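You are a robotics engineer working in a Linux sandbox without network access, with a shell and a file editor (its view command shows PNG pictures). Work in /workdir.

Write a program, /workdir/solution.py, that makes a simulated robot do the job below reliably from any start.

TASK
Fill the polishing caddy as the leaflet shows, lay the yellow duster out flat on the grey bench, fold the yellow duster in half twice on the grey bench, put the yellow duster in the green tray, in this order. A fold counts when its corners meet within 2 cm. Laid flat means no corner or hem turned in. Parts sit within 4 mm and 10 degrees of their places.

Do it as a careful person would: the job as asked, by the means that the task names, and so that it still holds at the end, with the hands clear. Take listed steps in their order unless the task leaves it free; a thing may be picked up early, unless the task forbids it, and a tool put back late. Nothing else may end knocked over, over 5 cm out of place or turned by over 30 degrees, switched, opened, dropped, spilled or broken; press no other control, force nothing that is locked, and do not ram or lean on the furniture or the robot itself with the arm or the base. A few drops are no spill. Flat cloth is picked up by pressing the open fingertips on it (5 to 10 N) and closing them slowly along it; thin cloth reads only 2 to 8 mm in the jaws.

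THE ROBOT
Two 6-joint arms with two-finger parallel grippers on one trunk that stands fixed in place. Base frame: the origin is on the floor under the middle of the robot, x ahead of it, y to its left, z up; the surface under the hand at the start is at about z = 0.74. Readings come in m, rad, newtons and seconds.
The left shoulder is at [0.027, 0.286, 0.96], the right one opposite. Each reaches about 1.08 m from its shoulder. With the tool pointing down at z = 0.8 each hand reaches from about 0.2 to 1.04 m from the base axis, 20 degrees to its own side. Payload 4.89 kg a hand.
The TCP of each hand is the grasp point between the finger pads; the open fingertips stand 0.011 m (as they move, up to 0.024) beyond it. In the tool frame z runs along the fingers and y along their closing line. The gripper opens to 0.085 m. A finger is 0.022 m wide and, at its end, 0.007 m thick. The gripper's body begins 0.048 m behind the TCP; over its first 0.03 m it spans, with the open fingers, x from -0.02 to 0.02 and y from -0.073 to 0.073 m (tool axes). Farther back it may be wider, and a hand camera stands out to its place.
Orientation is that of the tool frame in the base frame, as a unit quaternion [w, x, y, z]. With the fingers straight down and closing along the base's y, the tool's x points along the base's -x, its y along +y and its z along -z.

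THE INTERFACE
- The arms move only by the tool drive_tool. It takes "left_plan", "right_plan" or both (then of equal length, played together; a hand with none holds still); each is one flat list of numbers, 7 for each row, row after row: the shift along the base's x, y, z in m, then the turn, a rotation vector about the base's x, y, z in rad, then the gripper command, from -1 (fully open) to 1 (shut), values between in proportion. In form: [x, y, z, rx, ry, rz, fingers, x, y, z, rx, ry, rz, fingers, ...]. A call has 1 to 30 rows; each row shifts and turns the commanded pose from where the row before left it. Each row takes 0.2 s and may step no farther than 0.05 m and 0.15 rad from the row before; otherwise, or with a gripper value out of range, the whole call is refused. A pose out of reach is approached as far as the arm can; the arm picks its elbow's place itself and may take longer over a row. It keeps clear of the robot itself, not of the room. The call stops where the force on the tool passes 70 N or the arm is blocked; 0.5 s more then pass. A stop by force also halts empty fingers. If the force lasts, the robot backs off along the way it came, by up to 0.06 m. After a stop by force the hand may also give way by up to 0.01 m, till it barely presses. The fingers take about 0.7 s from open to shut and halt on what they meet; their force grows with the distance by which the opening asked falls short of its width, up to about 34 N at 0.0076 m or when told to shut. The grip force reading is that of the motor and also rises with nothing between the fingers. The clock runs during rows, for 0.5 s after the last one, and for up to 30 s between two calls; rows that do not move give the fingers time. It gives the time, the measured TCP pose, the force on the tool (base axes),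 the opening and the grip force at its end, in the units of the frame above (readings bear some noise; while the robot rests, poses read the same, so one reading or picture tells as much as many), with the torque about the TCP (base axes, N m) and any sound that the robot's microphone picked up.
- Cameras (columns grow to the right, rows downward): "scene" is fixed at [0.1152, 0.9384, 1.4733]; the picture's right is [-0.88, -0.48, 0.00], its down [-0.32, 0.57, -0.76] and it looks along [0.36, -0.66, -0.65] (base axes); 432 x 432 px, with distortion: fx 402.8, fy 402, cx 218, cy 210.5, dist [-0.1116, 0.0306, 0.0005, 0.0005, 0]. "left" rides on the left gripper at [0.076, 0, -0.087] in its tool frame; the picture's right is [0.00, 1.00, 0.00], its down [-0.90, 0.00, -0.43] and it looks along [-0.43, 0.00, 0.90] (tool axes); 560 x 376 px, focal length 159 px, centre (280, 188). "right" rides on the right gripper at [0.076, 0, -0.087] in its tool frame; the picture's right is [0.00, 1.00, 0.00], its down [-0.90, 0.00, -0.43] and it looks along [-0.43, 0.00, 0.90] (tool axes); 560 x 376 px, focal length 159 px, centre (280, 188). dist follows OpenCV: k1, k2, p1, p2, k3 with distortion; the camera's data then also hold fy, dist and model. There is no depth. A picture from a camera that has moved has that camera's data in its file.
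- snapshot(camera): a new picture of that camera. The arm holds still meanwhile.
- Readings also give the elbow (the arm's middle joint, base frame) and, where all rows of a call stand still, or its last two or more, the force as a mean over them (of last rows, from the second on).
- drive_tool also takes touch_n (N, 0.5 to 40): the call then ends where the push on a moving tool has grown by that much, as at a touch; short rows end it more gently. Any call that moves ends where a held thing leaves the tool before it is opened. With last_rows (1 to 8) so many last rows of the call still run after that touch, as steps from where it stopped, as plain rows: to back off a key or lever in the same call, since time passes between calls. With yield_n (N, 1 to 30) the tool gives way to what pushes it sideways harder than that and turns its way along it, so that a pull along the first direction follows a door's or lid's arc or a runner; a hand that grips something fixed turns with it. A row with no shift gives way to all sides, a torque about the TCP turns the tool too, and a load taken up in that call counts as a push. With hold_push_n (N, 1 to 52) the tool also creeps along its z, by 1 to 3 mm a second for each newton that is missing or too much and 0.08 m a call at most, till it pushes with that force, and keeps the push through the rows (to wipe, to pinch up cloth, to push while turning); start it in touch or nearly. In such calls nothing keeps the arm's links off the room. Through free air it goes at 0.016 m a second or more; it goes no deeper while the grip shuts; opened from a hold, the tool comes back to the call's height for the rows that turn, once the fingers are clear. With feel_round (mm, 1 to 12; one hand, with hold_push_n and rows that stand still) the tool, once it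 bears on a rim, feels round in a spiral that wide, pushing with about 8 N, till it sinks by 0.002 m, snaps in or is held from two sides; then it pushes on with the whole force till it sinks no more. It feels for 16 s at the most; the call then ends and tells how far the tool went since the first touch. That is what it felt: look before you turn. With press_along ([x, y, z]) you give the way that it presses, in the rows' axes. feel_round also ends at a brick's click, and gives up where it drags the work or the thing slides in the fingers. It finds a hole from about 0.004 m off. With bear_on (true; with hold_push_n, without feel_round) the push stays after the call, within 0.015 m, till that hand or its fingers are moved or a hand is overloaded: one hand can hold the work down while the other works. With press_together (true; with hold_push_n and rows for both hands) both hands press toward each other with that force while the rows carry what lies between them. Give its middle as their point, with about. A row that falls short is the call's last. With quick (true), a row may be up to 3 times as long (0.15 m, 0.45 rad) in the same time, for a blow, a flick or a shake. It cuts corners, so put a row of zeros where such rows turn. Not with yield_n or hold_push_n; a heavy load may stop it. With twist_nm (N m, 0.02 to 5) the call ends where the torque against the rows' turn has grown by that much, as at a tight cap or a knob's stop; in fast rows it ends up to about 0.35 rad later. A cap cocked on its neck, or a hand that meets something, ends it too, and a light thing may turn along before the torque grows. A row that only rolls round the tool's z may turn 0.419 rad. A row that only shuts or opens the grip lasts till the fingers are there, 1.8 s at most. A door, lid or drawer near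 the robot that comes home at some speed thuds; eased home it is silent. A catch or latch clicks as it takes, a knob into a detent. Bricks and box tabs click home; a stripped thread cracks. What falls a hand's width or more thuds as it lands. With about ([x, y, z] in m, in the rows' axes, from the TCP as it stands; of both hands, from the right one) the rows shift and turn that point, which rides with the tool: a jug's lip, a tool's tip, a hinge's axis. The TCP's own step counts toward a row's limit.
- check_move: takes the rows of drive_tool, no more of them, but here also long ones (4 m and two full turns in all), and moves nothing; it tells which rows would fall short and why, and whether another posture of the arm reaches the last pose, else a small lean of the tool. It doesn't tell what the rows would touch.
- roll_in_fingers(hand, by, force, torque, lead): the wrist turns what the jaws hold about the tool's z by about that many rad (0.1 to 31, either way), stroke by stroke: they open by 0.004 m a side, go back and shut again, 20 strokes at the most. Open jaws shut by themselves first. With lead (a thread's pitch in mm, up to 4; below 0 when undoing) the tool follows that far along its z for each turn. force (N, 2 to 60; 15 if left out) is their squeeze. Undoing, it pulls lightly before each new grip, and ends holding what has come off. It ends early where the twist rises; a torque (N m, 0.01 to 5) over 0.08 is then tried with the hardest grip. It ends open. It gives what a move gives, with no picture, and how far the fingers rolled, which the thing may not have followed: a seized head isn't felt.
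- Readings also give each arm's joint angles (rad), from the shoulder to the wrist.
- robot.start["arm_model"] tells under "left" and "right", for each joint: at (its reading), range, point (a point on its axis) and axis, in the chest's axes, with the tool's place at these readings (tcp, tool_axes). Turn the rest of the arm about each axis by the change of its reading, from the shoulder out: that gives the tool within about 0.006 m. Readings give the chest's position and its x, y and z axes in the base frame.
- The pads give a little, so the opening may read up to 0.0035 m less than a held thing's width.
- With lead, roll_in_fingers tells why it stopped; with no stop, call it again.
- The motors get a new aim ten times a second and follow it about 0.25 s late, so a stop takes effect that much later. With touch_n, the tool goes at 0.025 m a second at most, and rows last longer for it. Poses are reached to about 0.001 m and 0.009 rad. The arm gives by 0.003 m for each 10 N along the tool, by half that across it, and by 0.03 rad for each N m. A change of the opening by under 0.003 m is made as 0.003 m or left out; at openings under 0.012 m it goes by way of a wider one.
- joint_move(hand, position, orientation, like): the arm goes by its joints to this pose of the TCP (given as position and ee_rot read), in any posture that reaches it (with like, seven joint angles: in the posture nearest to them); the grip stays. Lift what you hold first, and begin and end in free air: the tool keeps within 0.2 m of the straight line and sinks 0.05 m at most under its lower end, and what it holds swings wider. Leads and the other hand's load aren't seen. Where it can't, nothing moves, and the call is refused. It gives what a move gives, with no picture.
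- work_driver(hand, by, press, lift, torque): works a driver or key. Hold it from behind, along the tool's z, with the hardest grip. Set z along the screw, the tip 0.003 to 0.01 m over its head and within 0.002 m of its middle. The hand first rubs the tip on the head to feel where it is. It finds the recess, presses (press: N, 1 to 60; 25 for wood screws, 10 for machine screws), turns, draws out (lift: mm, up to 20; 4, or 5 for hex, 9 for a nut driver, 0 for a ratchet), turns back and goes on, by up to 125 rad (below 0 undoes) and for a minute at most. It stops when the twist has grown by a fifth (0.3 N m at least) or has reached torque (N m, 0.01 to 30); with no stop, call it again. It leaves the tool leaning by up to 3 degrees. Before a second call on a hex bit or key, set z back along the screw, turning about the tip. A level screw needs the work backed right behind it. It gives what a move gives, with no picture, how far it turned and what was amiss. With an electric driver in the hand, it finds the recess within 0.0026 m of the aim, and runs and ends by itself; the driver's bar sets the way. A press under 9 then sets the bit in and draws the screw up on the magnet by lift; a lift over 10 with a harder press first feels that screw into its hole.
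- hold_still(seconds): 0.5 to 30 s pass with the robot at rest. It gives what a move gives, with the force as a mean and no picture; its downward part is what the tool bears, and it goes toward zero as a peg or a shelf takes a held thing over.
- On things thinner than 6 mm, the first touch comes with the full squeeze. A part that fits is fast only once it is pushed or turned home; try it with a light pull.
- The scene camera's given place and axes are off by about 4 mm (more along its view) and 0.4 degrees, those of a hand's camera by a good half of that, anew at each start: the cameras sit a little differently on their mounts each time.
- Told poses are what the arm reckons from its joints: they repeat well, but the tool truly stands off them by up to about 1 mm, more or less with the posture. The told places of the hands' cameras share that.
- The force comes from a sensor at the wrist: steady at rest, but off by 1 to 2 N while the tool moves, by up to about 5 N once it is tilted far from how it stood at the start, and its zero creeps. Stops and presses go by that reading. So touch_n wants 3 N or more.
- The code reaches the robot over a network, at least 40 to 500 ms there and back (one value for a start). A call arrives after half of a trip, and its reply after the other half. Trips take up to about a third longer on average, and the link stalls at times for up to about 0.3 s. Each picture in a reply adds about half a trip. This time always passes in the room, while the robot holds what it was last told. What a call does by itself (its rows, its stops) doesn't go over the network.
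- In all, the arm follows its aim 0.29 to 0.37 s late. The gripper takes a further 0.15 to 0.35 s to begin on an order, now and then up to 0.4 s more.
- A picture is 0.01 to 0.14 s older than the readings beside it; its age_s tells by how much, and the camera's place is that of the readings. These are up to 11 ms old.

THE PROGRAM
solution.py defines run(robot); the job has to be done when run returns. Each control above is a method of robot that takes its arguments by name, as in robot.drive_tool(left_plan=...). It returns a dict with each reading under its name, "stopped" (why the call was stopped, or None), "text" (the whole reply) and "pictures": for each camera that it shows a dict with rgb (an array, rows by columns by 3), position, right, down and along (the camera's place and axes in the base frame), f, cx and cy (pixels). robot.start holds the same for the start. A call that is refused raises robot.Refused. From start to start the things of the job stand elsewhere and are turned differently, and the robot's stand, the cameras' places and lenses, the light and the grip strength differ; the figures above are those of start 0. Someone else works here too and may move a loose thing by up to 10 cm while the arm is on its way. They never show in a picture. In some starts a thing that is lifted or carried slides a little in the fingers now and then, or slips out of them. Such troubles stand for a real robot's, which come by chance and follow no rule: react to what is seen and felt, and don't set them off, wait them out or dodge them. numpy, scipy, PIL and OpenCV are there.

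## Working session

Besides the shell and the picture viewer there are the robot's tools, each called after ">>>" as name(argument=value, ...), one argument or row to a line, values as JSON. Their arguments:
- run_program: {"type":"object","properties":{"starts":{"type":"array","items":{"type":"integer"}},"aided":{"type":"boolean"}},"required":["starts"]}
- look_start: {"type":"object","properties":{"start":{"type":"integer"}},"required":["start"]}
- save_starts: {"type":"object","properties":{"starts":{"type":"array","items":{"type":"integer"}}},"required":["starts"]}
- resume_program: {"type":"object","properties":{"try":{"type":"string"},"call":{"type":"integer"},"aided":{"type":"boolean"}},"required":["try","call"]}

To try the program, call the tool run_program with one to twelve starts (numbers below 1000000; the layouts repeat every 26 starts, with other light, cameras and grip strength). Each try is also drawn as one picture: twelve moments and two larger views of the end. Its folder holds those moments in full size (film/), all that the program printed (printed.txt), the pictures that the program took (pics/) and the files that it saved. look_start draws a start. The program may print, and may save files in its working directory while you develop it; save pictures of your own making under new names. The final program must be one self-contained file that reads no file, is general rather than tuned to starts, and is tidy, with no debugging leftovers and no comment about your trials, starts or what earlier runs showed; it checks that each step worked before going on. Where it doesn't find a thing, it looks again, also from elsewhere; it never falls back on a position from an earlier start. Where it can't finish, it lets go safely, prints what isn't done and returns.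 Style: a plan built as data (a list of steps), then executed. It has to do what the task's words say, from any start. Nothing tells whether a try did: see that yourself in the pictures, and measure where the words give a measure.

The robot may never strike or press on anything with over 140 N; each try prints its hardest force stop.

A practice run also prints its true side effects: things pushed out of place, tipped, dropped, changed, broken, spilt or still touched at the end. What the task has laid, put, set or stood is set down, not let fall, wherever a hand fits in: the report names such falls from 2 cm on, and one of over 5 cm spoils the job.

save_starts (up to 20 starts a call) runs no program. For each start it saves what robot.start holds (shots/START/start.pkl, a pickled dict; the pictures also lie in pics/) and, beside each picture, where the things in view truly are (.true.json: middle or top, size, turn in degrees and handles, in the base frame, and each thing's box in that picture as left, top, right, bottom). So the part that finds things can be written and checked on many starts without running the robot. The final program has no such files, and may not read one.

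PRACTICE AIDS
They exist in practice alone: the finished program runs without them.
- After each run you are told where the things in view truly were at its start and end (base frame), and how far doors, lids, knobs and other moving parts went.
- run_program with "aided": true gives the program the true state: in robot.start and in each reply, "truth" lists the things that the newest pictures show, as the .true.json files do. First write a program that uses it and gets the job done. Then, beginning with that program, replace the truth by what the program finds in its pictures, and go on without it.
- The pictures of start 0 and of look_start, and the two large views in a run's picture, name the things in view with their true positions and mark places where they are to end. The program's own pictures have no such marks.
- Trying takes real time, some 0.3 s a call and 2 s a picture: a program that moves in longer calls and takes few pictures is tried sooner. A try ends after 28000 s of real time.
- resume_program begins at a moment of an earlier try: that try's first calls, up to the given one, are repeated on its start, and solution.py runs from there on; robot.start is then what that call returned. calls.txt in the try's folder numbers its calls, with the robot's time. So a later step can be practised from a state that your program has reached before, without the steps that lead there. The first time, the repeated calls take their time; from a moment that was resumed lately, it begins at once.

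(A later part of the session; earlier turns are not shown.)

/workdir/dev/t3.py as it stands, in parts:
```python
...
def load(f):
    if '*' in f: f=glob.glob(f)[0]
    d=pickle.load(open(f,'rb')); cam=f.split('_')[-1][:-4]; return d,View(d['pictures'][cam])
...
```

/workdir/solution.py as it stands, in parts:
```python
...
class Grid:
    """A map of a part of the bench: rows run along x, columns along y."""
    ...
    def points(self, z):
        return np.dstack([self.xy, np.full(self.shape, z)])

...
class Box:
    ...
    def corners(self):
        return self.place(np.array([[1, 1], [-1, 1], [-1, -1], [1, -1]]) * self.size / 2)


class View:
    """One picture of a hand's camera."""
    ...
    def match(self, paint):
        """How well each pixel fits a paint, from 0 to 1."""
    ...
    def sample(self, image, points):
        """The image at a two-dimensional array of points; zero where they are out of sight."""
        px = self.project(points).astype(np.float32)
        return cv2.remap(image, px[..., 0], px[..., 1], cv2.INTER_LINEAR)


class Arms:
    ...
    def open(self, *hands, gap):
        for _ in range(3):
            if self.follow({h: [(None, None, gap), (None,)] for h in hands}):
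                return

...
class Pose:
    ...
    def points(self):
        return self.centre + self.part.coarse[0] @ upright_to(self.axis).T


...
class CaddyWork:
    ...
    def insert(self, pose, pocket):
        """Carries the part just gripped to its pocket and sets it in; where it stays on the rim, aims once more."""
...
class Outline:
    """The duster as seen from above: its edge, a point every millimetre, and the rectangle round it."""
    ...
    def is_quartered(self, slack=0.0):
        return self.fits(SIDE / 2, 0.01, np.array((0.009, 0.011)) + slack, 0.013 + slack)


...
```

>>> run_program(
  starts=[64,65,66,67,68,69,70,71,72,73,74,75],
)

```text
start 64: the program ran to its end; ended at 1451 s after 803 calls; force stops 0; side effects: none; picture: runs/089_start64/film.png
truly, at the start (base frame, m): green wax tin middle [0.479, -0.219, 0.764], turned -45.0 degrees; steel wool roll middle [0.493, -0.14, 0.773], turned 93.0 degrees; red touch-up pot middle [0.628, -0.083, 0.769], turned -101.0 degrees; cream touch-up pot middle [0.605, -0.21, 0.769], turned -45.0 degrees; blue polish bottle middle [0.581, 0.127, 0.759], turned 1.0 degrees; orange oil bottle middle [0.505, 0.02, 0.795], turned -39.0 degrees; round dusting brush middle [0.61, -0.16, 0.801], turned -90.0 degrees; yellow duster middle [0.584, 0.294, 0.76], its own corners [[0.642, 0.326, 0.741], [0.679, 0.245, 0.741], [0.577, 0.319, 0.798], [0.56, 0.386, 0.741]], 20% lying open; grey bench top [0.845, 0.25, 0.74], turned -90.0 degrees; duster tray top [0.611, 0.549, 0.744], turned -89.0 degrees; caddy board middle [0.655, -0.08, 0.751], turned -90.0 degrees; polishing caddy middle [0.74, -0.08, 0.761], turned -90.0 degrees
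truly, at the end (base frame, m): green wax tin middle [0.717, -0.001, 0.773], turned -44.0 degrees; steel wool roll middle [0.716, -0.068, 0.779], turned 94.0 degrees; red touch-up pot middle [0.714, -0.122, 0.775], turned -100.0 degrees; cream touch-up pot middle [0.712, -0.169, 0.775], turned -45.0 degrees; blue polish bottle middle [0.779, -0.028, 0.803], turned 8.0 degrees; orange oil bottle middle [0.777, -0.094, 0.801], turned -24.0 degrees; round dusting brush middle [0.775, -0.15, 0.807], turned -89.0 degrees; yellow duster middle [0.576, 0.239, 0.752], its own corners [[0.643, 0.346, 0.745], [0.632, 0.355, 0.741], [0.629, 0.114, 0.741], [0.633, 0.127, 0.743]], 34% lying open; grey bench top [0.845, 0.25, 0.74], turned -90.0 degrees; duster tray top [0.611, 0.55, 0.744], turned -89.0 degrees; caddy board middle [0.655, -0.08, 0.751], turned -90.0 degrees; green tray middle [0.611, 0.55, 0.751], turned -89.0 degrees; polishing caddy middle [0.74, -0.081, 0.761], turned -92.0 degrees
put the duster in the tray: the duster has not stayed folded
fold the duster a second time: no sharp ridge of all layers could be pinched
Not done: fold the duster a second time; put the duster in the tray; check the duster in the tray.

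start 65: the program ran to its end; ended at 1333 s after 612 calls; force stops 0; side effects: none; picture: runs/089_start65/film.png
truly, at the start (base frame, m): green wax tin middle [0.521, -0.08, 0.765], turned 23.0 degrees; steel wool roll middle [0.527, -0.213, 0.773], turned -90.0 degrees; red touch-up pot middle [0.559, -0.346, 0.769], turned 51.0 degrees; cream touch-up pot middle [0.634, -0.265, 0.769], turned 61.0 degrees; blue polish bottle middle [0.639, -0.117, 0.797], turned 180.0 degrees; orange oil bottle middle [0.658, -0.428, 0.754], turned -3.0 degrees; round dusting brush middle [0.61, -0.31, 0.801], turned -90.0 degrees; yellow duster middle [0.657, 0.1, 0.76], its own corners [[0.716, 0.128, 0.741], [0.752, 0.054, 0.741], [0.643, 0.15, 0.786], [0.586, 0.165, 0.741]], 21% lying open; grey bench top [0.845, 0.1, 0.74], turned -90.0 degrees; duster tray top [0.719, 0.456, 0.744], turned -84.0 degrees; caddy board middle [0.655, -0.23, 0.751], turned -90.0 degrees; polishing caddy middle [0.74, -0.23, 0.761], turned -90.0 degrees
truly, at the end (base frame, m): green wax tin middle [0.715, -0.15, 0.773], turned 41.0 degrees; steel wool roll middle [0.715, -0.217, 0.779], turned -90.0 degrees; red touch-up pot middle [0.715, -0.272, 0.775], turned 58.0 degrees; cream touch-up pot middle [0.714, -0.319, 0.775], turned 61.0 degrees; blue polish bottle middle [0.777, -0.174, 0.803], turned -180.0 degrees; orange oil bottle middle [0.777, -0.242, 0.801], turned 49.0 degrees; round dusting brush middle [0.777, -0.298, 0.807], turned -90.0 degrees; yellow duster middle [0.606, 0.11, 0.752], its own corners [[0.728, 0.117, 0.741], [0.585, 0.12, 0.771], [0.705, 0.155, 0.748], [0.493, 0.103, 0.746]], 25% lying open; grey bench top [0.845, 0.1, 0.74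], turned -90.0 degrees; duster tray top [0.719, 0.455, 0.744], turned -84.0 degrees; caddy board middle [0.655, -0.23, 0.751], turned -90.0 degrees; polishing caddy middle [0.74, -0.23, 0.761], turned -90.0 degrees; green tray middle [0.719, 0.455, 0.751], turned -84.0 degrees
fold the duster a second time: the second fold is not even
lay the duster flat: the duster does not lie flat
Not done: lay the duster flat; smooth the duster's corners; fold the duster once; fold the duster a second time; put the duster in the tray; check the duster in the tray.

start 66: the program ran to its end; ended at 1475 s after 731 calls; force stops 0; side effects: none; picture: runs/089_start66/film.png
truly, at the start (base frame, m): green wax tin middle [0.48, -0.006, 0.767], turned 71.0 degrees; steel wool roll middle [0.445, -0.118, 0.773], turned 72.0 degrees; red touch-up pot middle [0.469, -0.267, 0.769], turned 5.0 degrees; cream touch-up pot middle [0.536, -0.262, 0.769], turned -144.0 degrees; blue polish bottle middle [0.562, -0.025, 0.797], turned -93.0 degrees; orange oil bottle middle [0.512, -0.108, 0.795], turned 11.0 degrees; round dusting brush middle [0.56, -0.21, 0.801], turned -90.0 degrees; yellow duster middle [0.603, 0.186, 0.762], its own corners [[0.676, 0.233, 0.741], [0.69, 0.131, 0.745], [0.612, 0.205, 0.802], [0.592, 0.277, 0.741]], 20% lying open; grey bench top [0.795, 0.2, 0.74], turned -90.0 degrees; duster tray top [0.57, 0.42, 0.744], turned -95.0 degrees; polishing caddy middle [0.69, -0.13, 0.761], turned -90.0 degrees; caddy board middle [0.605, -0.13, 0.751], turned -90.0 degrees; green tray middle [0.57, 0.42, 0.751], turned -95.0 degrees; caddy leaflet middle [0.924, 0.226, 0.873], turned -79.0 degrees
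truly, at the end (base frame, m): green wax tin middle [0.665, -0.049, 0.773], turned 49.0 degrees; steel wool roll middle [0.666, -0.117, 0.779], turned 101.0 degrees; red touch-up pot middle [0.665, -0.171, 0.775], turned 6.0 degrees; cream touch-up pot middle [0.665, -0.219, 0.775], turned -143.0 degrees; blue polish bottle middle [0.728, -0.075, 0.803], turned -93.0 degrees; orange oil bottle middle [0.728, -0.142, 0.801], turned 33.0 degrees; round dusting brush middle [0.728, -0.198, 0.807], turned -90.0 degrees; yellow duster middle [0.568, 0.412, 0.749], its own corners [[0.637, 0.327, 0.754], [0.635, 0.324, 0.747], [0.631, 0.322, 0.745], [0.639, 0.355, 0.745]], 26% lying open; grey bench top [0.795, 0.2, 0.74], turned -90.0 degrees; duster tray top [0.571, 0.421, 0.744], turned -95.0 degrees; caddy board middle [0.605, -0.13, 0.751], turned -90.0 degrees; green tray middle [0.571, 0.421, 0.751], turned -95.0 degrees; polishing caddy middle [0.69, -0.13, 0.761], turned -90.0 degrees
smooth the duster's corners: a corner stays turned in
Not done: smooth the duster's corners.

start 67: the program ran to its end; ended at 1412 s after 723 calls; force stops 0; side effects: none; picture: runs/089_start67/film.png
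truly, at the start (base frame, m): green wax tin middle [0.488, -0.077, 0.764], turned -128.0 degrees; steel wool roll middle [0.518, -0.256, 0.773], turned 127.0 degrees; red touch-up pot middle [0.61, -0.365, 0.769], turned 34.0 degrees; cream touch-up pot middle [0.512, -0.316, 0.769], turned -93.0 degrees; blue polish bottle middle [0.63, -0.121, 0.797], turned 92.0 degrees; orange oil bottle middle [0.617, -0.27, 0.795], turned -78.0 degrees; round dusting brush middle [0.61, -0.31, 0.801], turned -90.0 degrees; yellow duster middle [0.68, 0.082, 0.759], its own corners [[0.741, 0.141, 0.741], [0.787, 0.058, 0.741], [0.613, 0.089, 0.741], [0.611, 0.171, 0.741]], 26% lying open; grey bench top [0.845, 0.1, 0.74], turned -90.0 degrees; duster tray top [0.685, 0.35, 0.744], turned -97.0 degrees; green tray middle [0.685, 0.35, 0.751], turned -97.0 degrees; caddy board middle [0.655, -0.23, 0.751], turned -90.0 degrees; caddy leaflet middle [0.977, 0.005, 0.873], turned -94.0 degrees; polishing caddy middle [0.74, -0.23, 0.761], turned -90.0 degrees
truly, at the end (base frame, m): green wax tin middle [0.715, -0.15, 0.773], turned -114.0 degrees; steel wool roll middle [0.716, -0.218, 0.779], turned 127.0 degrees; red touch-up pot middle [0.716, -0.272, 0.775], turned 35.0 degrees; cream touch-up pot middle [0.716, -0.319, 0.775], turned -93.0 degrees; blue polish bottle middle [0.777, -0.175, 0.803], turned 92.0 degrees; orange oil bottle middle [0.778, -0.242, 0.801], turned -56.0 degrees; round dusting brush middle [0.778, -0.298, 0.807], turned -83.0 degrees; yellow duster middle [0.556, 0.091, 0.747], its own corners [[0.618, 0.019, 0.758], [0.648, 0.04, 0.741], [0.632, 0.0, 0.741], [0.601, 0.037, 0.754]], 28% lying open; grey bench top [0.845, 0.1, 0.74], turned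 -90.0 degrees; duster tray top [0.687, 0.35, 0.744], turned -97.0 degrees; caddy board middle [0.655, -0.23, 0.751], turned -90.0 degrees; polishing caddy middle [0.74, -0.23, 0.761], turned -90.0 degrees; green tray middle [0.687, 0.35, 0.751], turned -97.0 degrees
put the duster in the tray: the duster has not stayed folded
lay the duster flat: the duster slipped out of the fingers
fold the duster a second time: the second fold is not even
Not done: fold the duster a second time; put the duster in the tray; check the duster in the tray.

start 68: the program ran to its end; ended at 1316 s after 680 calls; force stops 0; side effects: caddy polish on the floor; picture: runs/089_start68/film.png
truly, at the start (base frame, m): green wax tin middle [0.471, 0.091, 0.767], turned -177.0 degrees; steel wool roll middle [0.497, -0.016, 0.773], turned -36.0 degrees; red touch-up pot middle [0.459, -0.133, 0.769], turned -87.0 degrees; cream touch-up pot middle [0.509, -0.163, 0.769], turned 168.0 degrees; blue polish bottle middle [0.569, 0.072, 0.797], turned 171.0 degrees; orange oil bottle middle [0.559, -0.051, 0.795], turned -52.0 degrees; round dusting brush middle [0.56, -0.11, 0.801], turned -90.0 degrees; yellow duster middle [0.649, 0.302, 0.761], its own corners [[0.713, 0.331, 0.741], [0.734, 0.245, 0.747], [0.611, 0.335, 0.788], [0.653, 0.406, 0.741]], 19% lying open; grey bench top [0.795, 0.3, 0.74], turned -90.0 degrees; duster tray top [0.607, 0.524, 0.744], turned -92.0 degrees; caddy leaflet middle [0.896, 0.388, 0.873], turned -103.0 degrees; polishing caddy middle [0.69, -0.03, 0.761], turned -90.0 degrees; green tray middle [0.607, 0.524, 0.751], turned -92.0 degrees; caddy board middle [0.605, -0.03, 0.751], turned -90.0 degrees
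truly, at the end (base frame, m): green wax tin middle [0.668, 0.052, 0.773], turned 162.0 degrees; steel wool roll middle [0.667, -0.016, 0.779], turned -45.0 degrees; red touch-up pot middle [0.666, -0.071, 0.775], turned -86.0 degrees; cream touch-up pot middle [0.666, -0.119, 0.775], turned -111.0 degrees; orange oil bottle middle [0.728, -0.041, 0.801], turned -30.0 degrees; round dusting brush middle [0.728, -0.098, 0.807], turned -91.0 degrees; yellow duster middle [0.535, 0.294, 0.748], its own corners [[0.594, 0.407, 0.743], [0.603, 0.184, 0.743], [0.603, 0.181, 0.741], [0.592, 0.407, 0.741]], 35% lying open; grey bench top [0.795, 0.3, 0.74], turned -90.0 degrees; duster tray top [0.609, 0.523, 0.744], turned -92.0 degrees; caddy board middle [0.605, -0.03, 0.751], turned -90.0 degrees; green tray middle [0.609, 0.523, 0.751], turned -92.0 degrees; polishing caddy middle [0.691, -0.029, 0.761], turned -90.0 degrees
polish bottle: stopped in row 2 (right hand): the held thing left the tool; the commanded pose is now the measured one; trying again
put the polish bottle in the caddy: the polish bottle is not in its pocket
check the caddy: the polish bottle is not in its pocket
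fold the duster a second time: the second fold is not even
fold the duster a second time: no sharp ridge of all layers could be pinched
Not done: put the polish bottle in the caddy; check the caddy; fold the duster a second time; put the duster in the tray; check the duster in the tray.

start 69: the program ran to its end; ended at 844 s after 416 calls; force stops 0; side effects: none; picture: runs/089_start69/film.png
truly, at the start (base frame, m): green wax tin middle [0.496, -0.04, 0.767], turned -74.0 degrees; steel wool roll middle [0.558, -0.286, 0.769], turned -97.0 degrees; red touch-up pot middle [0.626, -0.314, 0.756], turned 176.0 degrees; cream touch-up pot middle [0.441, -0.131, 0.769], turned 114.0 degrees; blue polish bottle middle [0.581, -0.047, 0.797], turned 28.0 degrees; orange oil bottle middle [0.502, -0.173, 0.795], turned 118.0 degrees; round dusting brush middle [0.56, -0.21, 0.801], turned -90.0 degrees; yellow duster middle [0.619, 0.231, 0.757], its own corners [[0.668, 0.274, 0.741], [0.73, 0.233, 0.746], [0.525, 0.215, 0.741], [0.516, 0.26, 0.741]], 23% lying open; grey bench top [0.795, 0.2, 0.74], turned -90.0 degrees; duster tray top [0.536, 0.459, 0.744], turned -95.0 degrees; polishing caddy middle [0.69, -0.13, 0.761], turned -90.0 degrees; caddy board middle [0.605, -0.13, 0.751], turned -90.0 degrees; caddy leaflet middle [0.855, 0.271, 0.873], turned -96.0 degrees
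truly, at the end (base frame, m): green wax tin middle [0.665, -0.05, 0.773], turned -74.0 degrees; steel wool roll middle [0.666, -0.118, 0.779], turned -93.0 degrees; red touch-up pot middle [0.665, -0.173, 0.775], turned -171.0 degrees; cream touch-up pot middle [0.665, -0.218, 0.775], turned 115.0 degrees; blue polish bottle middle [0.728, -0.075, 0.803], turned 28.0 degrees; orange oil bottle middle [0.727, -0.141, 0.801], turned 141.0 degrees; round dusting brush middle [0.728, -0.198, 0.807], turned -89.0 degrees; yellow duster middle [0.54, 0.449, 0.748], its own corners [[0.607, 0.365, 0.747], [0.606, 0.366, 0.745], [0.611, 0.372, 0.745], [0.605, 0.368, 0.749]], 26% lying open; grey bench top [0.795, 0.2, 0.74], turned -90.0 degrees; duster tray top [0.536, 0.459, 0.744], turned -95.0 degrees; green tray middle [0.536, 0.459, 0.751], turned -95.0 degrees; caddy board middle [0.605, -0.13, 0.751], turned -90.0 degrees; polishing caddy middle [0.69, -0.13, 0.761], turned -90.0 degrees
The job is done.

start 70: the program ran to its end; ended at 1000 s after 509 calls; force stops 0; side effects: none; picture: runs/089_start70/film.png
truly, at the start (base frame, m): green wax tin middle [0.477, -0.035, 0.767], turned -90.0 degrees; steel wool roll middle [0.491, -0.166, 0.773], turned 174.0 degrees; red touch-up pot middle [0.578, -0.263, 0.769], turned 111.0 degrees; cream touch-up pot middle [0.452, -0.253, 0.769], turned -31.0 degrees; blue polish bottle middle [0.574, -0.077, 0.797], turned -126.0 degrees; orange oil bottle middle [0.495, -0.101, 0.795], turned 71.0 degrees; round dusting brush middle [0.56, -0.21, 0.801], turned -90.0 degrees; yellow duster middle [0.574, 0.238, 0.763], its own corners [[0.611, 0.283, 0.741], [0.676, 0.244, 0.741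], [0.542, 0.253, 0.802], [0.534, 0.31, 0.752]], 18% lying open; grey bench top [0.795, 0.2, 0.74], turned -90.0 degrees; duster tray top [0.572, 0.428, 0.744], turned -87.0 degrees; polishing caddy middle [0.69, -0.13, 0.761], turned -90.0 degrees; caddy board middle [0.605, -0.13, 0.751], turned -90.0 degrees
truly, at the end (base frame, m): green wax tin middle [0.67, -0.05, 0.773], turned -104.0 degrees; steel wool roll middle [0.669, -0.118, 0.779], turned 168.0 degrees; red touch-up pot middle [0.668, -0.174, 0.775], turned 111.0 degrees; cream touch-up pot middle [0.667, -0.221, 0.775], turned -29.0 degrees; blue polish bottle middle [0.731, -0.077, 0.803], turned -126.0 degrees; orange oil bottle middle [0.729, -0.143, 0.801], turned 107.0 degrees; round dusting brush middle [0.729, -0.199, 0.807], turned -84.0 degrees; yellow duster middle [0.574, 0.423, 0.748], its own corners [[0.65, 0.346, 0.749], [0.642, 0.356, 0.751], [0.653, 0.353, 0.745], [0.646, 0.347, 0.747]], 26% lying open; grey bench top [0.795, 0.2, 0.74], turned -90.0 degrees; duster tray top [0.573, 0.428, 0.744], turned -87.0 degrees; caddy board middle [0.605, -0.13, 0.751], turned -90.0 degrees; green tray middle [0.573, 0.428, 0.751], turned -87.0 degrees; polishing caddy middle [0.692, -0.131, 0.761], turned -91.0 degrees
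fold the duster a second time: the second fold is not even
The job is done.

start 71: the program ran to its end; ended at 938 s after 422 calls; force stops 0; side effects: none; picture: runs/089_start71/film.png
truly, at the start (base frame, m): green wax tin middle [0.497, 0.0, 0.767], turned 80.0 degrees; steel wool roll middle [0.474, -0.108, 0.769], turned 64.0 degrees; red touch-up pot middle [0.618, -0.258, 0.769], turned -102.0 degrees; cream touch-up pot middle [0.524, -0.194, 0.769], turned 79.0 degrees; blue polish bottle middle [0.601, -0.024, 0.797], turned -171.0 degrees; orange oil bottle middle [0.641, -0.167, 0.795], turned 2.0 degrees; round dusting brush middle [0.61, -0.21, 0.801], turned -90.0 degrees; yellow duster middle [0.678, 0.207, 0.762], its own corners [[0.727, 0.24, 0.741], [0.779, 0.179, 0.747], [0.634, 0.231, 0.787], [0.612, 0.282, 0.741]], 20% lying open; grey bench top [0.845, 0.2, 0.74], turned -90.0 degrees; duster tray top [0.639, 0.481, 0.744], turned -75.0 degrees; caddy board middle [0.655, -0.13, 0.751], turned -90.0 degrees; polishing caddy middle [0.74, -0.13, 0.761], turned -90.0 degrees; green tray middle [0.639, 0.481, 0.751], turned -75.0 degrees
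truly, at the end (base frame, m): green wax tin middle [0.716, -0.05, 0.773], turned 80.0 degrees; steel wool roll middle [0.716, -0.117, 0.779], turned 64.0 degrees; red touch-up pot middle [0.715, -0.171, 0.775], turned -80.0 degrees; cream touch-up pot middle [0.716, -0.219, 0.775], turned 57.0 degrees; blue polish bottle middle [0.778, -0.075, 0.803], turned -170.0 degrees; orange oil bottle middle [0.777, -0.143, 0.801], turned 25.0 degrees; round dusting brush middle [0.778, -0.198, 0.807], turned -90.0 degrees; yellow duster middle [0.638, 0.478, 0.748], its own corners [[0.726, 0.412, 0.754], [0.719, 0.411, 0.752], [0.723, 0.42, 0.75], [0.723, 0.431, 0.753]], 27% lying open; grey bench top [0.845, 0.2, 0.74], turned -90.0 degrees; duster tray top [0.639, 0.48, 0.744], turned -75.0 degrees; caddy board middle [0.655, -0.13, 0.751], turned -90.0 degrees; green tray middle [0.639, 0.48, 0.751], turned -75.0 degrees; polishing caddy middle [0.74, -0.13, 0.761], turned -90.0 degrees
steel wool: the fingers did not close on it; trying again
The job is done.

start 72: the program ran to its end; ended at 1295 s after 569 calls; force stops 0; side effects: none; picture: runs/089_start72/film.png
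truly, at the start (base frame, m): green wax tin middle [0.476, 0.087, 0.764], turned -35.0 degrees; steel wool roll middle [0.527, -0.013, 0.773], turned -90.0 degrees; red touch-up pot middle [0.631, -0.062, 0.769], turned 151.0 degrees; cream touch-up pot middle [0.601, -0.206, 0.756], turned 2.0 degrees; blue polish bottle middle [0.593, 0.073, 0.797], turned -5.0 degrees; orange oil bottle middle [0.595, 0.01, 0.795], turned -35.0 degrees; round dusting brush middle [0.61, -0.11, 0.801], turned -90.0 degrees; yellow duster middle [0.697, 0.341, 0.763], its own corners [[0.754, 0.353, 0.741], [0.776, 0.28, 0.742], [0.68, 0.374, 0.799], [0.729, 0.435, 0.741]], 19% lying open; grey bench top [0.845, 0.3, 0.74], turned -90.0 degrees; duster tray top [0.632, 0.603, 0.744], turned -75.0 degrees; caddy board middle [0.655, -0.03, 0.751], turned -90.0 degrees; polishing caddy middle [0.74, -0.03, 0.761], turned -90.0 degrees; caddy leaflet middle [0.957, 0.347, 0.873], turned -98.0 degrees
truly, at the end (base frame, m): green wax tin middle [0.714, 0.051, 0.773], turned -33.0 degrees; steel wool roll middle [0.714, -0.016, 0.779], turned -75.0 degrees; red touch-up pot middle [0.714, -0.072, 0.775], turned 152.0 degrees; cream touch-up pot middle [0.714, -0.118, 0.775], turned 38.0 degrees; blue polish bottle middle [0.776, 0.026, 0.803], turned -6.0 degrees; orange oil bottle middle [0.776, -0.041, 0.801], turned -12.0 degrees; round dusting brush middle [0.776, -0.098, 0.807], turned -90.0 degrees; yellow duster middle [0.554, 0.298, 0.747], its own corners [[0.63, 0.224, 0.741], [0.631, 0.221, 0.746], [0.626, 0.219, 0.746], [0.625, 0.243, 0.741]], 25% lying open; grey bench top [0.845, 0.3, 0.74], turned -90.0 degrees; duster tray top [0.633, 0.6, 0.744], turned -75.0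 degrees; caddy board middle [0.655, -0.03, 0.751], turned -90.0 degrees; green tray middle [0.633, 0.6, 0.751], turned -75.0 degrees; polishing caddy middle [0.74, -0.03, 0.761], turned -90.0 degrees
fold the duster a second time: the second fold is not even
fold the duster a second time: the second fold is not even
lay the duster flat: the duster does not lie flat
Not done: lay the duster flat; smooth the duster's corners; fold the duster once; fold the duster a second time; put the duster in the tray; check the duster in the tray.

start 73: the program ran to its end; ended at 912 s after 503 calls; force stops 0; side effects: none; picture: runs/089_start73/film.png
truly, at the start (base frame, m): green wax tin middle [0.445, -0.002, 0.767], turned -159.0 degrees; steel wool roll middle [0.468, -0.085, 0.773], turned -59.0 degrees; red touch-up pot middle [0.447, -0.176, 0.769], turned -178.0 degrees; cream touch-up pot middle [0.47, -0.315, 0.756], turned -178.0 degrees; blue polish bottle middle [0.582, -0.046, 0.797], turned 83.0 degrees; orange oil bottle middle [0.538, -0.155, 0.795], turned 118.0 degrees; round dusting brush middle [0.56, -0.21, 0.801], turned -90.0 degrees; yellow duster middle [0.652, 0.229, 0.763], its own corners [[0.707, 0.274, 0.741], [0.75, 0.193, 0.741], [0.62, 0.241, 0.797], [0.625, 0.324, 0.745]], 21% lying open; grey bench top [0.795, 0.2, 0.74], turned -90.0 degrees; duster tray top [0.575, 0.468, 0.744], turned -124.0 degrees; polishing caddy middle [0.69, -0.13, 0.761], turned -90.0 degrees; caddy board middle [0.605, -0.13, 0.751], turned -90.0 degrees
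truly, at the end (base frame, m): green wax tin middle [0.663, -0.05, 0.773], turned -122.0 degrees; steel wool roll middle [0.664, -0.117, 0.779], turned -60.0 degrees; red touch-up pot middle [0.665, -0.171, 0.775], turned -178.0 degrees; cream touch-up pot middle [0.664, -0.219, 0.775], turned -34.0 degrees; blue polish bottle middle [0.727, -0.075, 0.803], turned 83.0 degrees; orange oil bottle middle [0.726, -0.142, 0.801], turned 140.0 degrees; round dusting brush middle [0.726, -0.197, 0.807], turned -90.0 degrees; yellow duster middle [0.577, 0.462, 0.748], its own corners [[0.605, 0.364, 0.757], [0.602, 0.361, 0.758], [0.605, 0.358, 0.746], [0.609, 0.363, 0.745]], 27% lying open; grey bench top [0.795, 0.2, 0.74], turned -90.0 degrees; duster tray top [0.576, 0.469, 0.744], turned -123.0 degrees; caddy board middle [0.605, -0.13, 0.751], turned -90.0 degrees; green tray middle [0.576, 0.469, 0.751], turned -123.0 degrees; polishing caddy middle [0.69, -0.13, 0.761], turned -90.0 degrees
The job is done.

start 74: the program ran to its end; ended at 780 s after 438 calls; force stops 0; side effects: none; picture: runs/089_start74/film.png
truly, at the start (base frame, m): green wax tin middle [0.482, -0.075, 0.765], turned 29.0 degrees; steel wool roll middle [0.51, -0.162, 0.773], turned -17.0 degrees; red touch-up pot middle [0.522, -0.356, 0.756], turned -178.0 degrees; cream touch-up pot middle [0.614, -0.114, 0.769], turned -40.0 degrees; blue polish bottle middle [0.627, 0.027, 0.759], turned 179.0 degrees; orange oil bottle middle [0.582, -0.212, 0.795], turned -172.0 degrees; round dusting brush middle [0.61, -0.26, 0.801], turned -90.0 degrees; yellow duster middle [0.675, 0.198, 0.759], its own corners [[0.736, 0.237, 0.741], [0.783, 0.172, 0.742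], [0.604, 0.202, 0.741], [0.585, 0.266, 0.752]], 25% lying open; grey bench top [0.845, 0.15, 0.74], turned -90.0 degrees; duster tray top [0.677, 0.408, 0.744], turned -67.0 degrees; caddy board middle [0.655, -0.18, 0.751], turned -90.0 degrees; polishing caddy middle [0.74, -0.18, 0.761], turned -90.0 degrees; green tray middle [0.677, 0.408, 0.751], turned -67.0 degrees; caddy leaflet middle [0.961, 0.117, 0.873], turned -92.0 degrees
truly, at the end (base frame, m): green wax tin middle [0.716, -0.1, 0.773], turned 27.0 degrees; steel wool roll middle [0.716, -0.168, 0.779], turned -16.0 degrees; red touch-up pot middle [0.716, -0.223, 0.775], turned -94.0 degrees; cream touch-up pot middle [0.716, -0.268, 0.775], turned -40.0 degrees; blue polish bottle middle [0.778, -0.125, 0.803], turned -153.0 degrees; orange oil bottle middle [0.778, -0.192, 0.801], turned -150.0 degrees; round dusting brush middle [0.778, -0.249, 0.807], turned -89.0 degrees; yellow duster middle [0.682, 0.405, 0.747], its own corners [[0.777, 0.354, 0.748], [0.777, 0.354, 0.746], [0.777, 0.364, 0.745], [0.777, 0.36, 0.75]], 27% lying open; grey bench top [0.845, 0.15, 0.74], turned -90.0 degrees; duster tray top [0.68, 0.408, 0.744], turned -67.0 degrees; caddy board middle [0.655, -0.18, 0.751], turned -90.0 degrees; polishing caddy middle [0.74, -0.18, 0.761], turned -90.0 degrees; green tray middle [0.68, 0.408, 0.751], turned -67.0 degrees
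The job is done.

start 75: the program ran to its end; ended at 1371 s after 679 calls; force stops 0; side effects: none; picture: runs/089_start75/film.png
truly, at the start (base frame, m): green wax tin middle [0.451, 0.023, 0.764], turned 31.0 degrees; steel wool roll middle [0.49, -0.086, 0.773], turned 99.0 degrees; red touch-up pot middle [0.477, -0.182, 0.769], turned -90.0 degrees; cream touch-up pot middle [0.584, -0.134, 0.769], turned 173.0 degrees; blue polish bottle middle [0.495, -0.268, 0.797], turned 137.0 degrees; orange oil bottle middle [0.576, 0.056, 0.754], turned 178.0 degrees; round dusting brush middle [0.56, -0.21, 0.801], turned -90.0 degrees; yellow duster middle [0.636, 0.227, 0.759], its own corners [[0.722, 0.284, 0.744], [0.736, 0.188, 0.741], [0.608, 0.272, 0.774], [0.551, 0.286, 0.741]], 20% lying open; grey bench top [0.795, 0.2, 0.74], turned -90.0 degrees; duster tray top [0.607, 0.465, 0.744], turned -129.0 degrees; caddy board middle [0.605, -0.13, 0.751], turned -90.0 degrees; polishing caddy middle [0.69, -0.13, 0.761], turned -90.0 degrees; caddy leaflet middle [0.914, 0.177, 0.873], turned -94.0 degrees
truly, at the end (base frame, m): green wax tin middle [0.665, -0.049, 0.773], turned 28.0 degrees; steel wool roll middle [0.664, -0.117, 0.779], turned 99.0 degrees; red touch-up pot middle [0.664, -0.172, 0.775], turned -104.0 degrees; cream touch-up pot middle [0.664, -0.219, 0.775], turned 173.0 degrees; blue polish bottle middle [0.727, -0.075, 0.803], turned 137.0 degrees; orange oil bottle middle [0.727, -0.142, 0.801], turned -76.0 degrees; round dusting brush middle [0.726, -0.199, 0.807], turned -90.0 degrees; yellow duster middle [0.562, 0.228, 0.758], its own corners [[0.631, 0.255, 0.752], [0.583, 0.225, 0.757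], [0.545, 0.158, 0.743], [0.555, 0.115, 0.741]], 21% lying open; grey bench top [0.795, 0.2, 0.74], turned -90.0 degrees; duster tray top [0.607, 0.466, 0.744], turned -128.0 degrees; caddy board middle [0.605, -0.13, 0.751], turned -90.0 degrees; green tray middle [0.607, 0.466, 0.751], turned -128.0 degrees; polishing caddy middle [0.69, -0.13, 0.761], turned -90.0 degrees
put the duster in the tray: the duster has not stayed folded
lay the duster flat: the duster does not lie flat
Not done: lay the duster flat; smooth the duster's corners; fold the duster once; fold the duster a second time; put the duster in the tray; check the duster in the tray.
```

```bash
cd /workdir; ls runs/089_start64 | head; ls runs/089_start64/pics | wc -l; ls runs/089_start64/pics | tail -4; tail -3 runs/089_start64/calls.txt | cut -c1-300; sed -n '/^class View/,/^class /p' src/p0_core.py | head -40; grep -n "def look" -A8 src/p0_core.py | head -24
```

```text
calls.txt
film
film.png
pics
printed.txt
solution.py
332
859_left.json
859_left.png
861_left.json
861_left.png
801 1447.9 s snapshot
802 1450.2 s drive_tool
803 1451.3 s drive_tool
class View:
    """One picture of a hand's camera."""

    def __init__(self, data):
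        self.rgb = np.asarray(data["rgb"])
        self.place = np.array(data["position"], float)
        self.axes = np.array([data["right"], data["down"], data["along"]], float)
        self.focal = float(data["f"])
        self.centre = np.array([data["cx"], data["cy"]], float) - 0.5
        self.pixels = np.dstack(np.indices(self.rgb.shape[:2])[::-1])
        self.colour = self.rgb.astype(np.float32) / self.grey().astype(np.float32)
        red, green, blue = np.moveaxis(np.log(self.colour + 0.03), 2, 0)
        self.tone = np.dstack([red - green, green - blue, np.maximum(np.maximum(red, green), blue)])
        burnt_out = self.rgb[..., :2] > 247
        self.tone[..., :2][burnt_out] = self.tone[..., :2][burnt_out].clip(0.02)
        self.matches, self.behind = {}, None

    def remounted(self, mount):
        """The same picture with the camera shifted and turned in its own axes."""
        view = copy.copy(self)
        view.place = self.place + mount[:3] @ self.axes
        view.axes = Rotation.from_rotvec(mount[3:]).as_matrix() @ self.axes
        return view

    def grey(self):
        """The colour of the bench in this picture."""
        x = self.on_plane(self.pixels[:CLEAR_ROWS:3, ::3], BENCH_Z)[..., 0]
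        seen = self.rgb[:CLEAR_ROWS:3, ::3].astype(float)
        on_bench = (x > 0.45) & (x < 0.9)
        seen = seen[on_bench] if on_bench.sum() > 300 else seen.reshape(-1, 3)
        grey = np.array([140.0, 138, 132])
        for reach in (0.25, 0.15, 0.08):
            ratio = seen / grey
            near = (np.ptp(ratio, axis=1) < reach * ratio.max(1)) & (ratio.max(1) > 0.4) & (seen.max(1) < 235)
            if near.sum() > 10:
                grey = np.median(seen[near], axis=0)
        return grey

    def match(self, paint):
        """How well each pixel fits a paint, from 0 to 1."""
253:    def look(self, camera):
254-        return View(self.robot.snapshot(camera=camera)["pictures"][camera]).remounted(self.mount[camera])
255-
256-    def rows(self, paths, step=0.048, spin=0.14):
257-        """Rows that take each hand through its waypoints (place, axes, opening; None keeps it), in step."""
258-        now = {h: (self.place(h), self.axes(h), self.asked[h]) for h in paths}
259-        rows = {h: [] for h in paths}
260-        for waypoints in zip(*paths.values()):
261-            then = {h: [old if new is None else new for old, new in zip(now[h], (*waypoint, None, None))]
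--
320:    def look_down_on(self, hand, xy, z, yaw=0.0, gap=None):
321-        """A picture with the camera straight over a spot, and the TCP at this height."""
322-        axes = tool(yaw)
323-        self.move(hand, (at(xy[:2] - (axes @ CAMERA)[:2], z), axes, gap))
324-        return self.look(hand)
```

```bash
cd /workdir; sed -n '/^class CaddyWork/,$p' src/p2_caddy.py
```

```text
class CaddyWork:
    """Finds the parts, stands up those that have toppled, and puts each into its pocket."""

    def __init__(self, arms):
        self.arms, self.layout = arms, Layout()
        self.seated, self.doubted = set(), set()
        self.overview = None

    def find_caddy(self):
        """Finds the board and the caddy, and learns from the empty pockets how the hands' cameras sit."""
        arms, layout = self.arms, self.layout
        for spot in ((0.58, -0.13), (0.58, 0.1), (0.58, -0.35), (0.68, -0.13)):
            arms.move("left", (PARKED["left"], DOWN, FULL_GAP))
            view = arms.look_down_on("right", np.array(spot), 1.1, gap=FULL_GAP)
            if layout.find_board(view) and layout.find_caddy(view) and self.calibrate("right") and self.calibrate("left"):
                return
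        raise Trouble("the caddy was not found")

    def calibrate(self, hand):
        arms, layout = self.arms, self.layout
        reach = layout.caddy.centre - SHOULDERS[hand]
        spot = SHOULDERS[hand] + unit(reach) * min(np.linalg.norm(reach), 0.81)
        arms.mount[hand] = np.zeros(6)
        views = [arms.look_down_on(hand, spot, z, yaw)
                 for yaw, z in ((-1.57, 0.98), (-1.57, HOVER_Z), (0, HOVER_Z), (1.57, HOVER_Z), (1.57, 0.98))]
        arms.move(hand, (PARKED[hand] if hand == "left" else at(spot - (0.2, 0.3), 1.05), DOWN))
        mount, caddy, sights = find_mount(views, layout.caddy)
        if sights >= 12:
            arms.mount[hand] = mount
            layout.caddy = caddy if hand == "right" else layout.caddy
        return sights >= 12

    def survey(self, wide=False):
        """Looks over the board from three sides and finds every part."""
        layout = self.layout
        self.arms.rise("right", HOVER_Z)
        side, back, far = (0.22, -0.06, 0.3) if wide else (0.13, -0.12, 0.2)
        views = [self.arms.look_down_on("right", layout.board.centre + offset, z, gap=FULL_GAP)
                 for offset, z in (((-0.04, 0), 1.07), ((back, side), 1.0), ((back, -side), 1.0))]
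        self.overview = views[0]
        layout.find_board(views[0])
        layout.find_caddy(views[0])
        layout.poses = {part: self.home(part) for part in self.seated}
        for part in PLAINEST_FIRST:
            if part not in self.seated:
                pose = layout.search(part, views, layout.board.centre + [(-0.23, -0.4), (far, 0.36)])
                if pose.fit > 0.1:
                    layout.poses[part] = pose

    def examine(self, pose):
        """The pose of a part from close by: from above, and from both ends if it lies."""
        way = 0.5 * math.pi if pose.standing() else bearing(pose.axis)
        spots = [pose.centre[:2] + heading(way) * step for step in (-0.14, 0, 0.14)]
        views = [self.arms.look_down_on("right", spot, HOVER_Z, wrap(way + math.pi / 2, math.pi), FULL_GAP)
                 for spot in spots if np.linalg.norm(spot - SHOULDERS["right"]) < 0.83]
        seen = self.layout.search(pose.part, views, pose.centre[:2] + [(-0.03,), (0.03,)], 1.0) if views else pose
        if seen.fit < 0.05:
            raise Trouble("it is no longer where it was seen")
        return seen

    def home(self, part):
        return Pose(part, at(self.layout.caddy.place(part.pocket), POCKET_Z + part.height / 2))

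    def obstacles(self, part):
        caddy = self.layout.caddy
        top = caddy.place(Grid(-caddy.size / 2, caddy.size / 2, 0.008).xy.reshape(-1, 2))
        others = [pose.points() for other, pose in self.layout.poses.items() if other is not part]
        return np.vstack([np.c_[top, np.full(len(top), CADDY_Z)], *others])

    def fill(self, part):
        """Works on a part until it is seen in its pocket."""
        wide = False
        for _ in range(12):
            self.survey(wide)
            wide = part not in self.layout.poses and not wide
            if part not in self.layout.poses:
                continue
            try:
                if self.advance(self.layout.poses[part]):
                    self.seated.add(part)
                    return
            except Trouble as trouble:
                print(f"{part.name}: {trouble}; trying again")
                self.doubted.add(part)
                self.let_go(part)
        raise Trouble(f"the {part.name} is not in its pocket")

    def check(self):
        """Looks at every pocket once more, and fills again those whose part is no longer seated."""
        self.survey()
        for part in [part for part in PLAINEST_FIRST if not self.is_seated(part)]:
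            self.seated.discard(part)
            self.fill(part)

    def advance(self, pose):
        """Takes the next step that a part needs; True once it is seated."""
        part, layout = pose.part, self.layout
        if np.linalg.norm(pose.centre[:2] - self.home(part).centre[:2]) < 0.012 and self.is_seated(part):
            return True
        if part in self.doubted or pose.axis[2] < 0.96:
            pose = self.examine(pose)
        astride = 0.004 < layout.board.outside(pose.along(part.height)) < part.radius + 0.008
        if astride or pose.axis[2] < 0.96:
            self.shift(pose)
            return False
        gap = 2 * part.radius + 0.016
        yaw, room = self.roomiest_yaw(pose, gap)
        near = [p for other, p in layout.poses.items() if other not in (part, BRUSH, *self.seated)]
        if room < 0.002 and near:
            self.shift(min(near, key=lambda p: np.linalg.norm(p.along(p.part.height) - pose.centre - 0.06 * UP)))
            return False
        pocket = self.sight_pocket(part, HOVER_Z)
        self.insert(self.take(pose, yaw, gap), pocket)
        return self.is_seated(part)

    def roomiest_yaw(self, pose, gap):
        """The turn of the hand that leaves most room round a standing part, and that room."""
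        place = pose.centre + UP * (pose.part.grip - pose.part.height / 2 + tip_reach(2 * pose.part.radius))
        points = self.obstacles(pose.part)
        points = np.vstack([points[points[:, 2] > place[2] - 0.02], UP * 9])
        yaws = np.arange(-1.8, 2.4, 0.13)
        room = np.array([clearance(place, tool(yaw), hand_boxes(gap), points) for yaw in yaws])
        best = np.argmax(room.clip(None, 0.016) - 0.001 * np.abs(yaws - 1.57))
        return yaws[best], room[best]

    def carrying_height(self, pose, place, axes, goal, turned):
        """The lowest height of the TCP at which the hand can carry a part straight across."""
        load = (pose.points() - place) @ axes
        boxes = np.concatenate([hand_boxes(2 * pose.part.radius), [[load.min(0), load.max(0)]]])
        points = self.obstacles(pose.part)
        shares = np.linspace(0, 1, 25)
        steps = list(zip(place + np.outer(shares, goal - place), between(axes, turned, shares).as_matrix() @ axes))
        for z in np.arange(max(place[2], goal[2]) + 0.025, 0.96, 0.012):
            if all(clearance(at(p, z), a, boxes, points) > 0.012 and lowest(at(p, z), a, boxes) > BOARD_Z + 0.018
                   for p, a in steps):
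                return z
        return 0.96

    def grip(self, hand, width, place, gap):
        """Lowers the open hand round a part of this width and shuts it."""
        arms = self.arms
        arms.move(hand, (at(place, arms.place(hand)[2]), None, gap), (place + 0.035 * UP,))
        if not arms.go(hand, (place,), touch_n=5):
            raise Trouble("the fingers met something")
        arms.go(hand, (None, None, 0.0), (None,))
        if abs(arms.gap(hand) - width) > 0.005:
            arms.go(hand, (None, None, gap), (None,))
            raise Trouble("the fingers did not close on it")

    def take(self, pose, yaw, gap):
        """Grips a standing part by its top; gives its exact pose."""
        part = pose.part
        view = self.arms.look_down_on("right", pose.centre, HOVER_Z, yaw, gap)
        ground = float(self.layout.ground(pose.centre))
        if ground == CADDY_Z and pose.along(0)[2] < (CADDY_Z + POCKET_Z) / 2:
            ground = POCKET_Z
        centre, share = find_circle(view, pose.centre, part.rims + (0, ground), 0.007)
        if share < 0.45:
            raise Trouble("its outline is not clear")
        self.grip("right", 2 * part.radius, at(centre, ground + part.grip + tip_reach(2 * part.radius)), gap)
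        return Pose(part, at(centre, ground + part.height / 2))

    def sight_pocket(self, part, z):
        for reach in (0.006, 0.012, 0.012):
            view = self.arms.look_down_on("right", self.layout.caddy.place(part.pocket), z, math.pi / 2)
            centre, share = find_pocket(view, self.layout.caddy, part, reach)
            if share > 0.7:
                return centre
            self.layout.find_caddy(self.arms.look_down_on("right", self.layout.board.centre, 1.07))
        raise Trouble("its pocket is not to be seen")

    def insert(self, pose, pocket):
        """Carries the part just gripped to its pocket and sets it in; where it stays on the rim, aims once more."""
        arms, part = self.arms, pose.part
        place, axes = arms.place("right"), arms.axes("right")
        foot = (pose.along(0) - place) @ axes * (1, 0, 1)
        gap = 2 * part.radius + 0.01
        turned = tool(self.roomiest_yaw(self.home(part), gap)[0])
        z = self.carrying_height(pose, place, axes, at(pocket, POCKET_Z + foot[2]), turned)

        def over(height):
            return (at(pocket, height) - arms.axes("right") @ foot,)

        def depth():
            return CADDY_Z - (arms.place("right") + arms.axes("right") @ foot)[2]

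        arms.move("right", (at(place, z),))
        for _ in range(2):
            arms.move("right", (at(pocket, z), turned), (at(pocket, min(z, CADDY_Z + 0.018 + foot[2])),))
            for height in (CADDY_Z + 0.005, POCKET_Z - 0.006):
                arms.go("right", over(height), touch_n=4)
            if depth() < 0.01 and arms.gap("right") > 0.01:
                arms.go("right", (None,), (None,), (None,), hold_push_n=8, feel_round=4)
            if abs(depth()) > 0.003 or arms.gap("right") < 0.01:
                arms.go("right", (None, None, gap), (None,))
                arms.rise("right", HOVER_Z)
                return
            z = 0.875 + foot[2]
            arms.rise("right", z)
            pocket = self.sight_pocket(part, z)
        raise Trouble("it did not sink into its pocket")

    def is_seated(self, part):
        home = self.home(part)
        view = self.arms.look_down_on("right", home.centre, HOVER_Z, yaw_of(self.arms.axes("right")))
        centre, share = find_circle(view, home.centre, part.rims + (0, POCKET_Z), 0.008)
        signs = np.vstack([view.match(paint) for paint in part.paints])
        shown, area = part.support(view, signs, at(centre, home.centre[2])[None], UP, part.fine)
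        return share > 0.45 and shown[0] > 0.4 * area[0] and np.linalg.norm(centre - home.centre[:2]) < 0.006

    def free_spots(self, part, near, radius):
        """Level, empty spots on the board and beside it, the nearest first."""
        layout, view = self.layout, self.overview
        grid = Grid(layout.board.centre - (0.2, 0.36), layout.board.centre + (0.14, 0.28), 0.005)
        plain = view.sample(np.maximum(view.match("bench"), view.match("board")), grid.points(BOARD_Z))
        room = ndimage.distance_transform_edt(np.pad(cv2.blur(plain, (3, 3)) > 0.3, 1))[1:-1, 1:-1] * grid.cell
        spots = grid.xy[::4, ::4][room[::4, ::4] > radius + 0.018]
        apart = np.linalg.norm(spots[:, None] - self.obstacles(part)[::3, :2], axis=-1).min(1) > radius + 0.035
        edge = layout.board.outside(spots)
        spots = spots[apart & ((edge < -radius - 0.005) | (edge > radius + 0.025))]
        cost = (np.linalg.norm(spots - near[:2], axis=1) + 0.1 * (layout.board.outside(spots) > 0)
                + 2 * (layout.board.centre[0] - 0.1 - spots[:, 0]).clip(0))
        return spots[np.argsort(cost)]

    def holds(self, pose):
        """Ways to hold a part for moving it, the best first: (hand, its axes, the width held, the turns it may make)."""
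        width, way = 2 * pose.part.radius, bearing(pose.axis)
        if pose.standing():
            yield "right", tool(self.roomiest_yaw(pose, width + 0.026)[0]), width, [np.eye(3)]
            return
        hands = HANDS if pose.axis[1] > 0.3 and pose.centre[1] > -0.05 else ("right",)
        for hand, (yaw, pitch) in itertools.product(hands, ((way, -0.85), (way, -0.65), (wrap(way + math.pi), 0.65))):
            if abs(yaw) < 2.6:
                aims = sorted((0, 0.8, -0.8, 1.57, -1.57, 2.4, -2.4), key=lambda aim: abs(aim - yaw))
                yield hand, tool(yaw, pitch), width, [turn(UP, aim - yaw) @ upright_to(pose.axis).T for aim in aims]
        level_turns = [turn(UP, wrap(-math.pi / 2 - way)), np.eye(3)]
        yield "right", tool(wrap(way, math.pi)), width, level_turns
        if pose.part.height < 0.065:
            yield "right", tool(wrap(way + math.pi / 2, math.pi)), pose.part.height, level_turns

    def shift(self, pose):
        """Sets a part down on a free spot: upright if the hand has room for that, else better placed for it."""
        part, arms, ground = pose.part, self.arms, self.layout.ground
        points = self.obstacles(part)
        held = pose.along(part.height * 0.55)
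        for play, (hand, axes, width, turns) in itertools.product((0.026, 0.012), self.holds(pose)):
            gap = min(width + play, FULL_GAP)
            opened = hand_boxes(gap)
            place = held - axes[:, 2] * (tip_reach(width) - 0.008)
            floor = ground(held + np.outer((-1, 0, 1), axes[:, 1] * gap / 2)).max()
            raised = max(0, floor + 0.002 - lowest(place, axes, hand_boxes(width)))
            place = place + raised * UP
            approach = [(at(place, 0.95), axes), (place,)]
            if raised > 0.008 or clearance(place, axes, opened, points) < 0.002 or not arms.reaches({hand: approach}):
                continue
            radius = part.radius if (turns[0] @ pose.axis)[2] > 0.8 else max(part.radius, part.height / 2)
            out_of_reach = collections.Counter()
            for spot, (index, spin) in itertools.product(self.free_spots(part, held, radius)[:30], enumerate(turns)):
                turned, below = spin @ axes, ((pose.points() - pose.centre) @ spin[2]).min()
                goal = at(spot, ground(spot) - below) + spin @ (place - pose.centre)
                if (out_of_reach[index] > 5 or abs(yaw_of(turned)) > 2.6 or clearance(goal, turned, opened, points) < 0.012
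                        or lowest(goal, turned, opened) < ground(spot) + 0.002):
                    continue
                z = self.carrying_height(pose, place, axes, goal, turned)
                across = [(at(place, z),), (at(goal, z), turned), (goal + 0.02 * UP,)]
                if arms.reaches({hand: approach + across + [(goal,)]}):
                    if hand == "left":
                        arms.move("right", (PARKED["right"], DOWN))
                    arms.move(hand, (*approach[0], gap))
                    self.grip(hand, width, place, gap)
                    arms.move(hand, *across)
                    self.set_down(hand, goal[2], gap)
                    return
                out_of_reach[index] += 1
        raise Trouble("there is no room to move it")

    def set_down(self, hand, z, gap):
        arms = self.arms
        arms.go(hand, (at(arms.place(hand), z - 0.015),), touch_n=3)
        arms.go(hand, (None, None, gap), (None,))
        self.withdraw(hand)

    def withdraw(self, hand):
        self.arms.rise(hand, 0.95)
        self.arms.go(hand, (PARKED[hand] if hand == "left" else None, tool(yaw_of(self.arms.axes(hand))), FULL_GAP))

    def raise_hands(self):
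        for hand in HANDS:
            self.withdraw(hand)

    def let_go(self, part):
        """Puts down whatever a hand still holds, and raises both hands."""
        arms = self.arms
        for hand in HANDS:
            if arms.asked[hand] == 0 and arms.gap(hand) > 0.01:
                arms.rise(hand, 0.95)
                spots = self.free_spots(part, arms.place(hand), 0.03)
                spot = spots[0] if len(spots) else self.layout.board.centre - (0, 0.22)
                arms.go(hand, (at(spot, 0.95),), (at(spot, 0.86),))
                self.set_down(hand, 0.77, min(2 * part.radius + 0.02, FULL_GAP))
            self.withdraw(hand)
```

```bash
cd /workdir; cat > /tmp/tr.py <<'E'
import sys,glob,json; sys.path.insert(0,'/workdir')
import solution as S, numpy as np
from PIL import Image
from multiprocessing import Pool
OY={64:.245,66:.195,67:.095,75:.195,69:.195,70:.195,71:.195,73:.195,74:.145}
def one(s):
    out=[]
    for f in sorted(glob.glob(f'runs/089_start{s}/pics/*_left.json')):
        d=json.load(open(f)); p=np.array(d['position'])
        if p[1]<OY[s]+0.2 or abs(p[2]-1.087)>0.01: continue
        d['rgb']=np.array(Image.open(f[:-5]+'.png').convert('RGB'))
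        try: v=S.View(d)
        except KeyError as e: return [str(d.keys())]
        g=S.Grid(p[:2]-0.14,p[:2]+0.14,0.001); m=np.uint8(v.sample(v.match('duster'),g.points(S.CLOTH_Z))>0.5)
        if m.sum()<18000: continue
        o=S.Outline(g,m); out.append(f"{s} {f[-13:-10]} {(o.box.size*1000).round()} {(np.linalg.norm(o.edge-o.box.corners()[:,None],axis=-1).min(1)*1000).round()} {o.is_quartered(0.004)}")
    return out[:1]+out[-1:]
for r in Pool(4).map(one,list(OY)): print('\n'.join(r))
E
timeout 60 python /tmp/tr.py
python - <<'E'
import numpy as np, itertools
C={66:[[0.637,0.327,0.754],[0.635,0.324,0.747],[0.631,0.322,0.745],[0.639,0.355,0.745]],69:[[0.607,0.365,0.747],[0.606,0.366,0.745],[0.611,0.372,0.745],[0.605,0.368,0.749]],70:[[0.65,0.346,0.749],[0.642,0.356,0.751],[0.653,0.353,0.745],[0.646,0.347,0.747]],71:[[0.726,0.412,0.754],[0.719,0.411,0.752],[0.723,0.42,0.75],[0.723,0.431,0.753]],73:[[0.605,0.364,0.757],[0.602,0.361,0.758],[0.605,0.358,0.746],[0.609,0.363,0.745]],74:[[0.777,0.354,0.748],[0.777,0.354,0.746],[0.777,0.364,0.745],[0.777,0.36,0.75]]}
for s,c in C.items(): print(s,round(1000*max(np.linalg.norm(np.subtract(a,b)) for a,b in itertools.combinations(c,2)),1))
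E
```

```text
64 579 [159. 174.] [ 8. 14.  6.  6.] True
64 591 [158. 174.] [ 8. 13.  7.  6.] True
66 770 [165. 170.] [10.  6.  4.  4.] True
66 790 [165. 170.] [8. 7. 5. 5.] True
67 541 [172. 168.] [ 9. 15.  8. 13.] True
67 553 [173. 168.] [ 5. 16. 14. 14.] False
75 512 [161. 177.] [ 6. 10. 11.  8.] False
75 525 [162. 177.] [ 7. 10. 12.  8.] False
69 445 [164. 167.] [4. 6. 3. 6.] True
69 465 [164. 167.] [3. 6. 4. 6.] True
70 537 [161. 168.] [6. 7. 4. 7.] True
70 558 [162. 168.] [7. 6. 4. 7.] True
71 452 [163. 169.] [9. 7. 7. 3.] True
71 473 [163. 168.] [8. 6. 8. 3.] True
73 532 [165. 171.] [6. 7. 5. 6.] True
73 553 [164. 170.] [5. 6. 4. 5.] True
74 465 [165. 171.] [6. 7. 4. 6.] True
74 486 [165. 170.] [5. 7. 3. 5.] True
66 34.0
69 8.3
70 13.0
71 20.4
73 14.9
74 10.4
```

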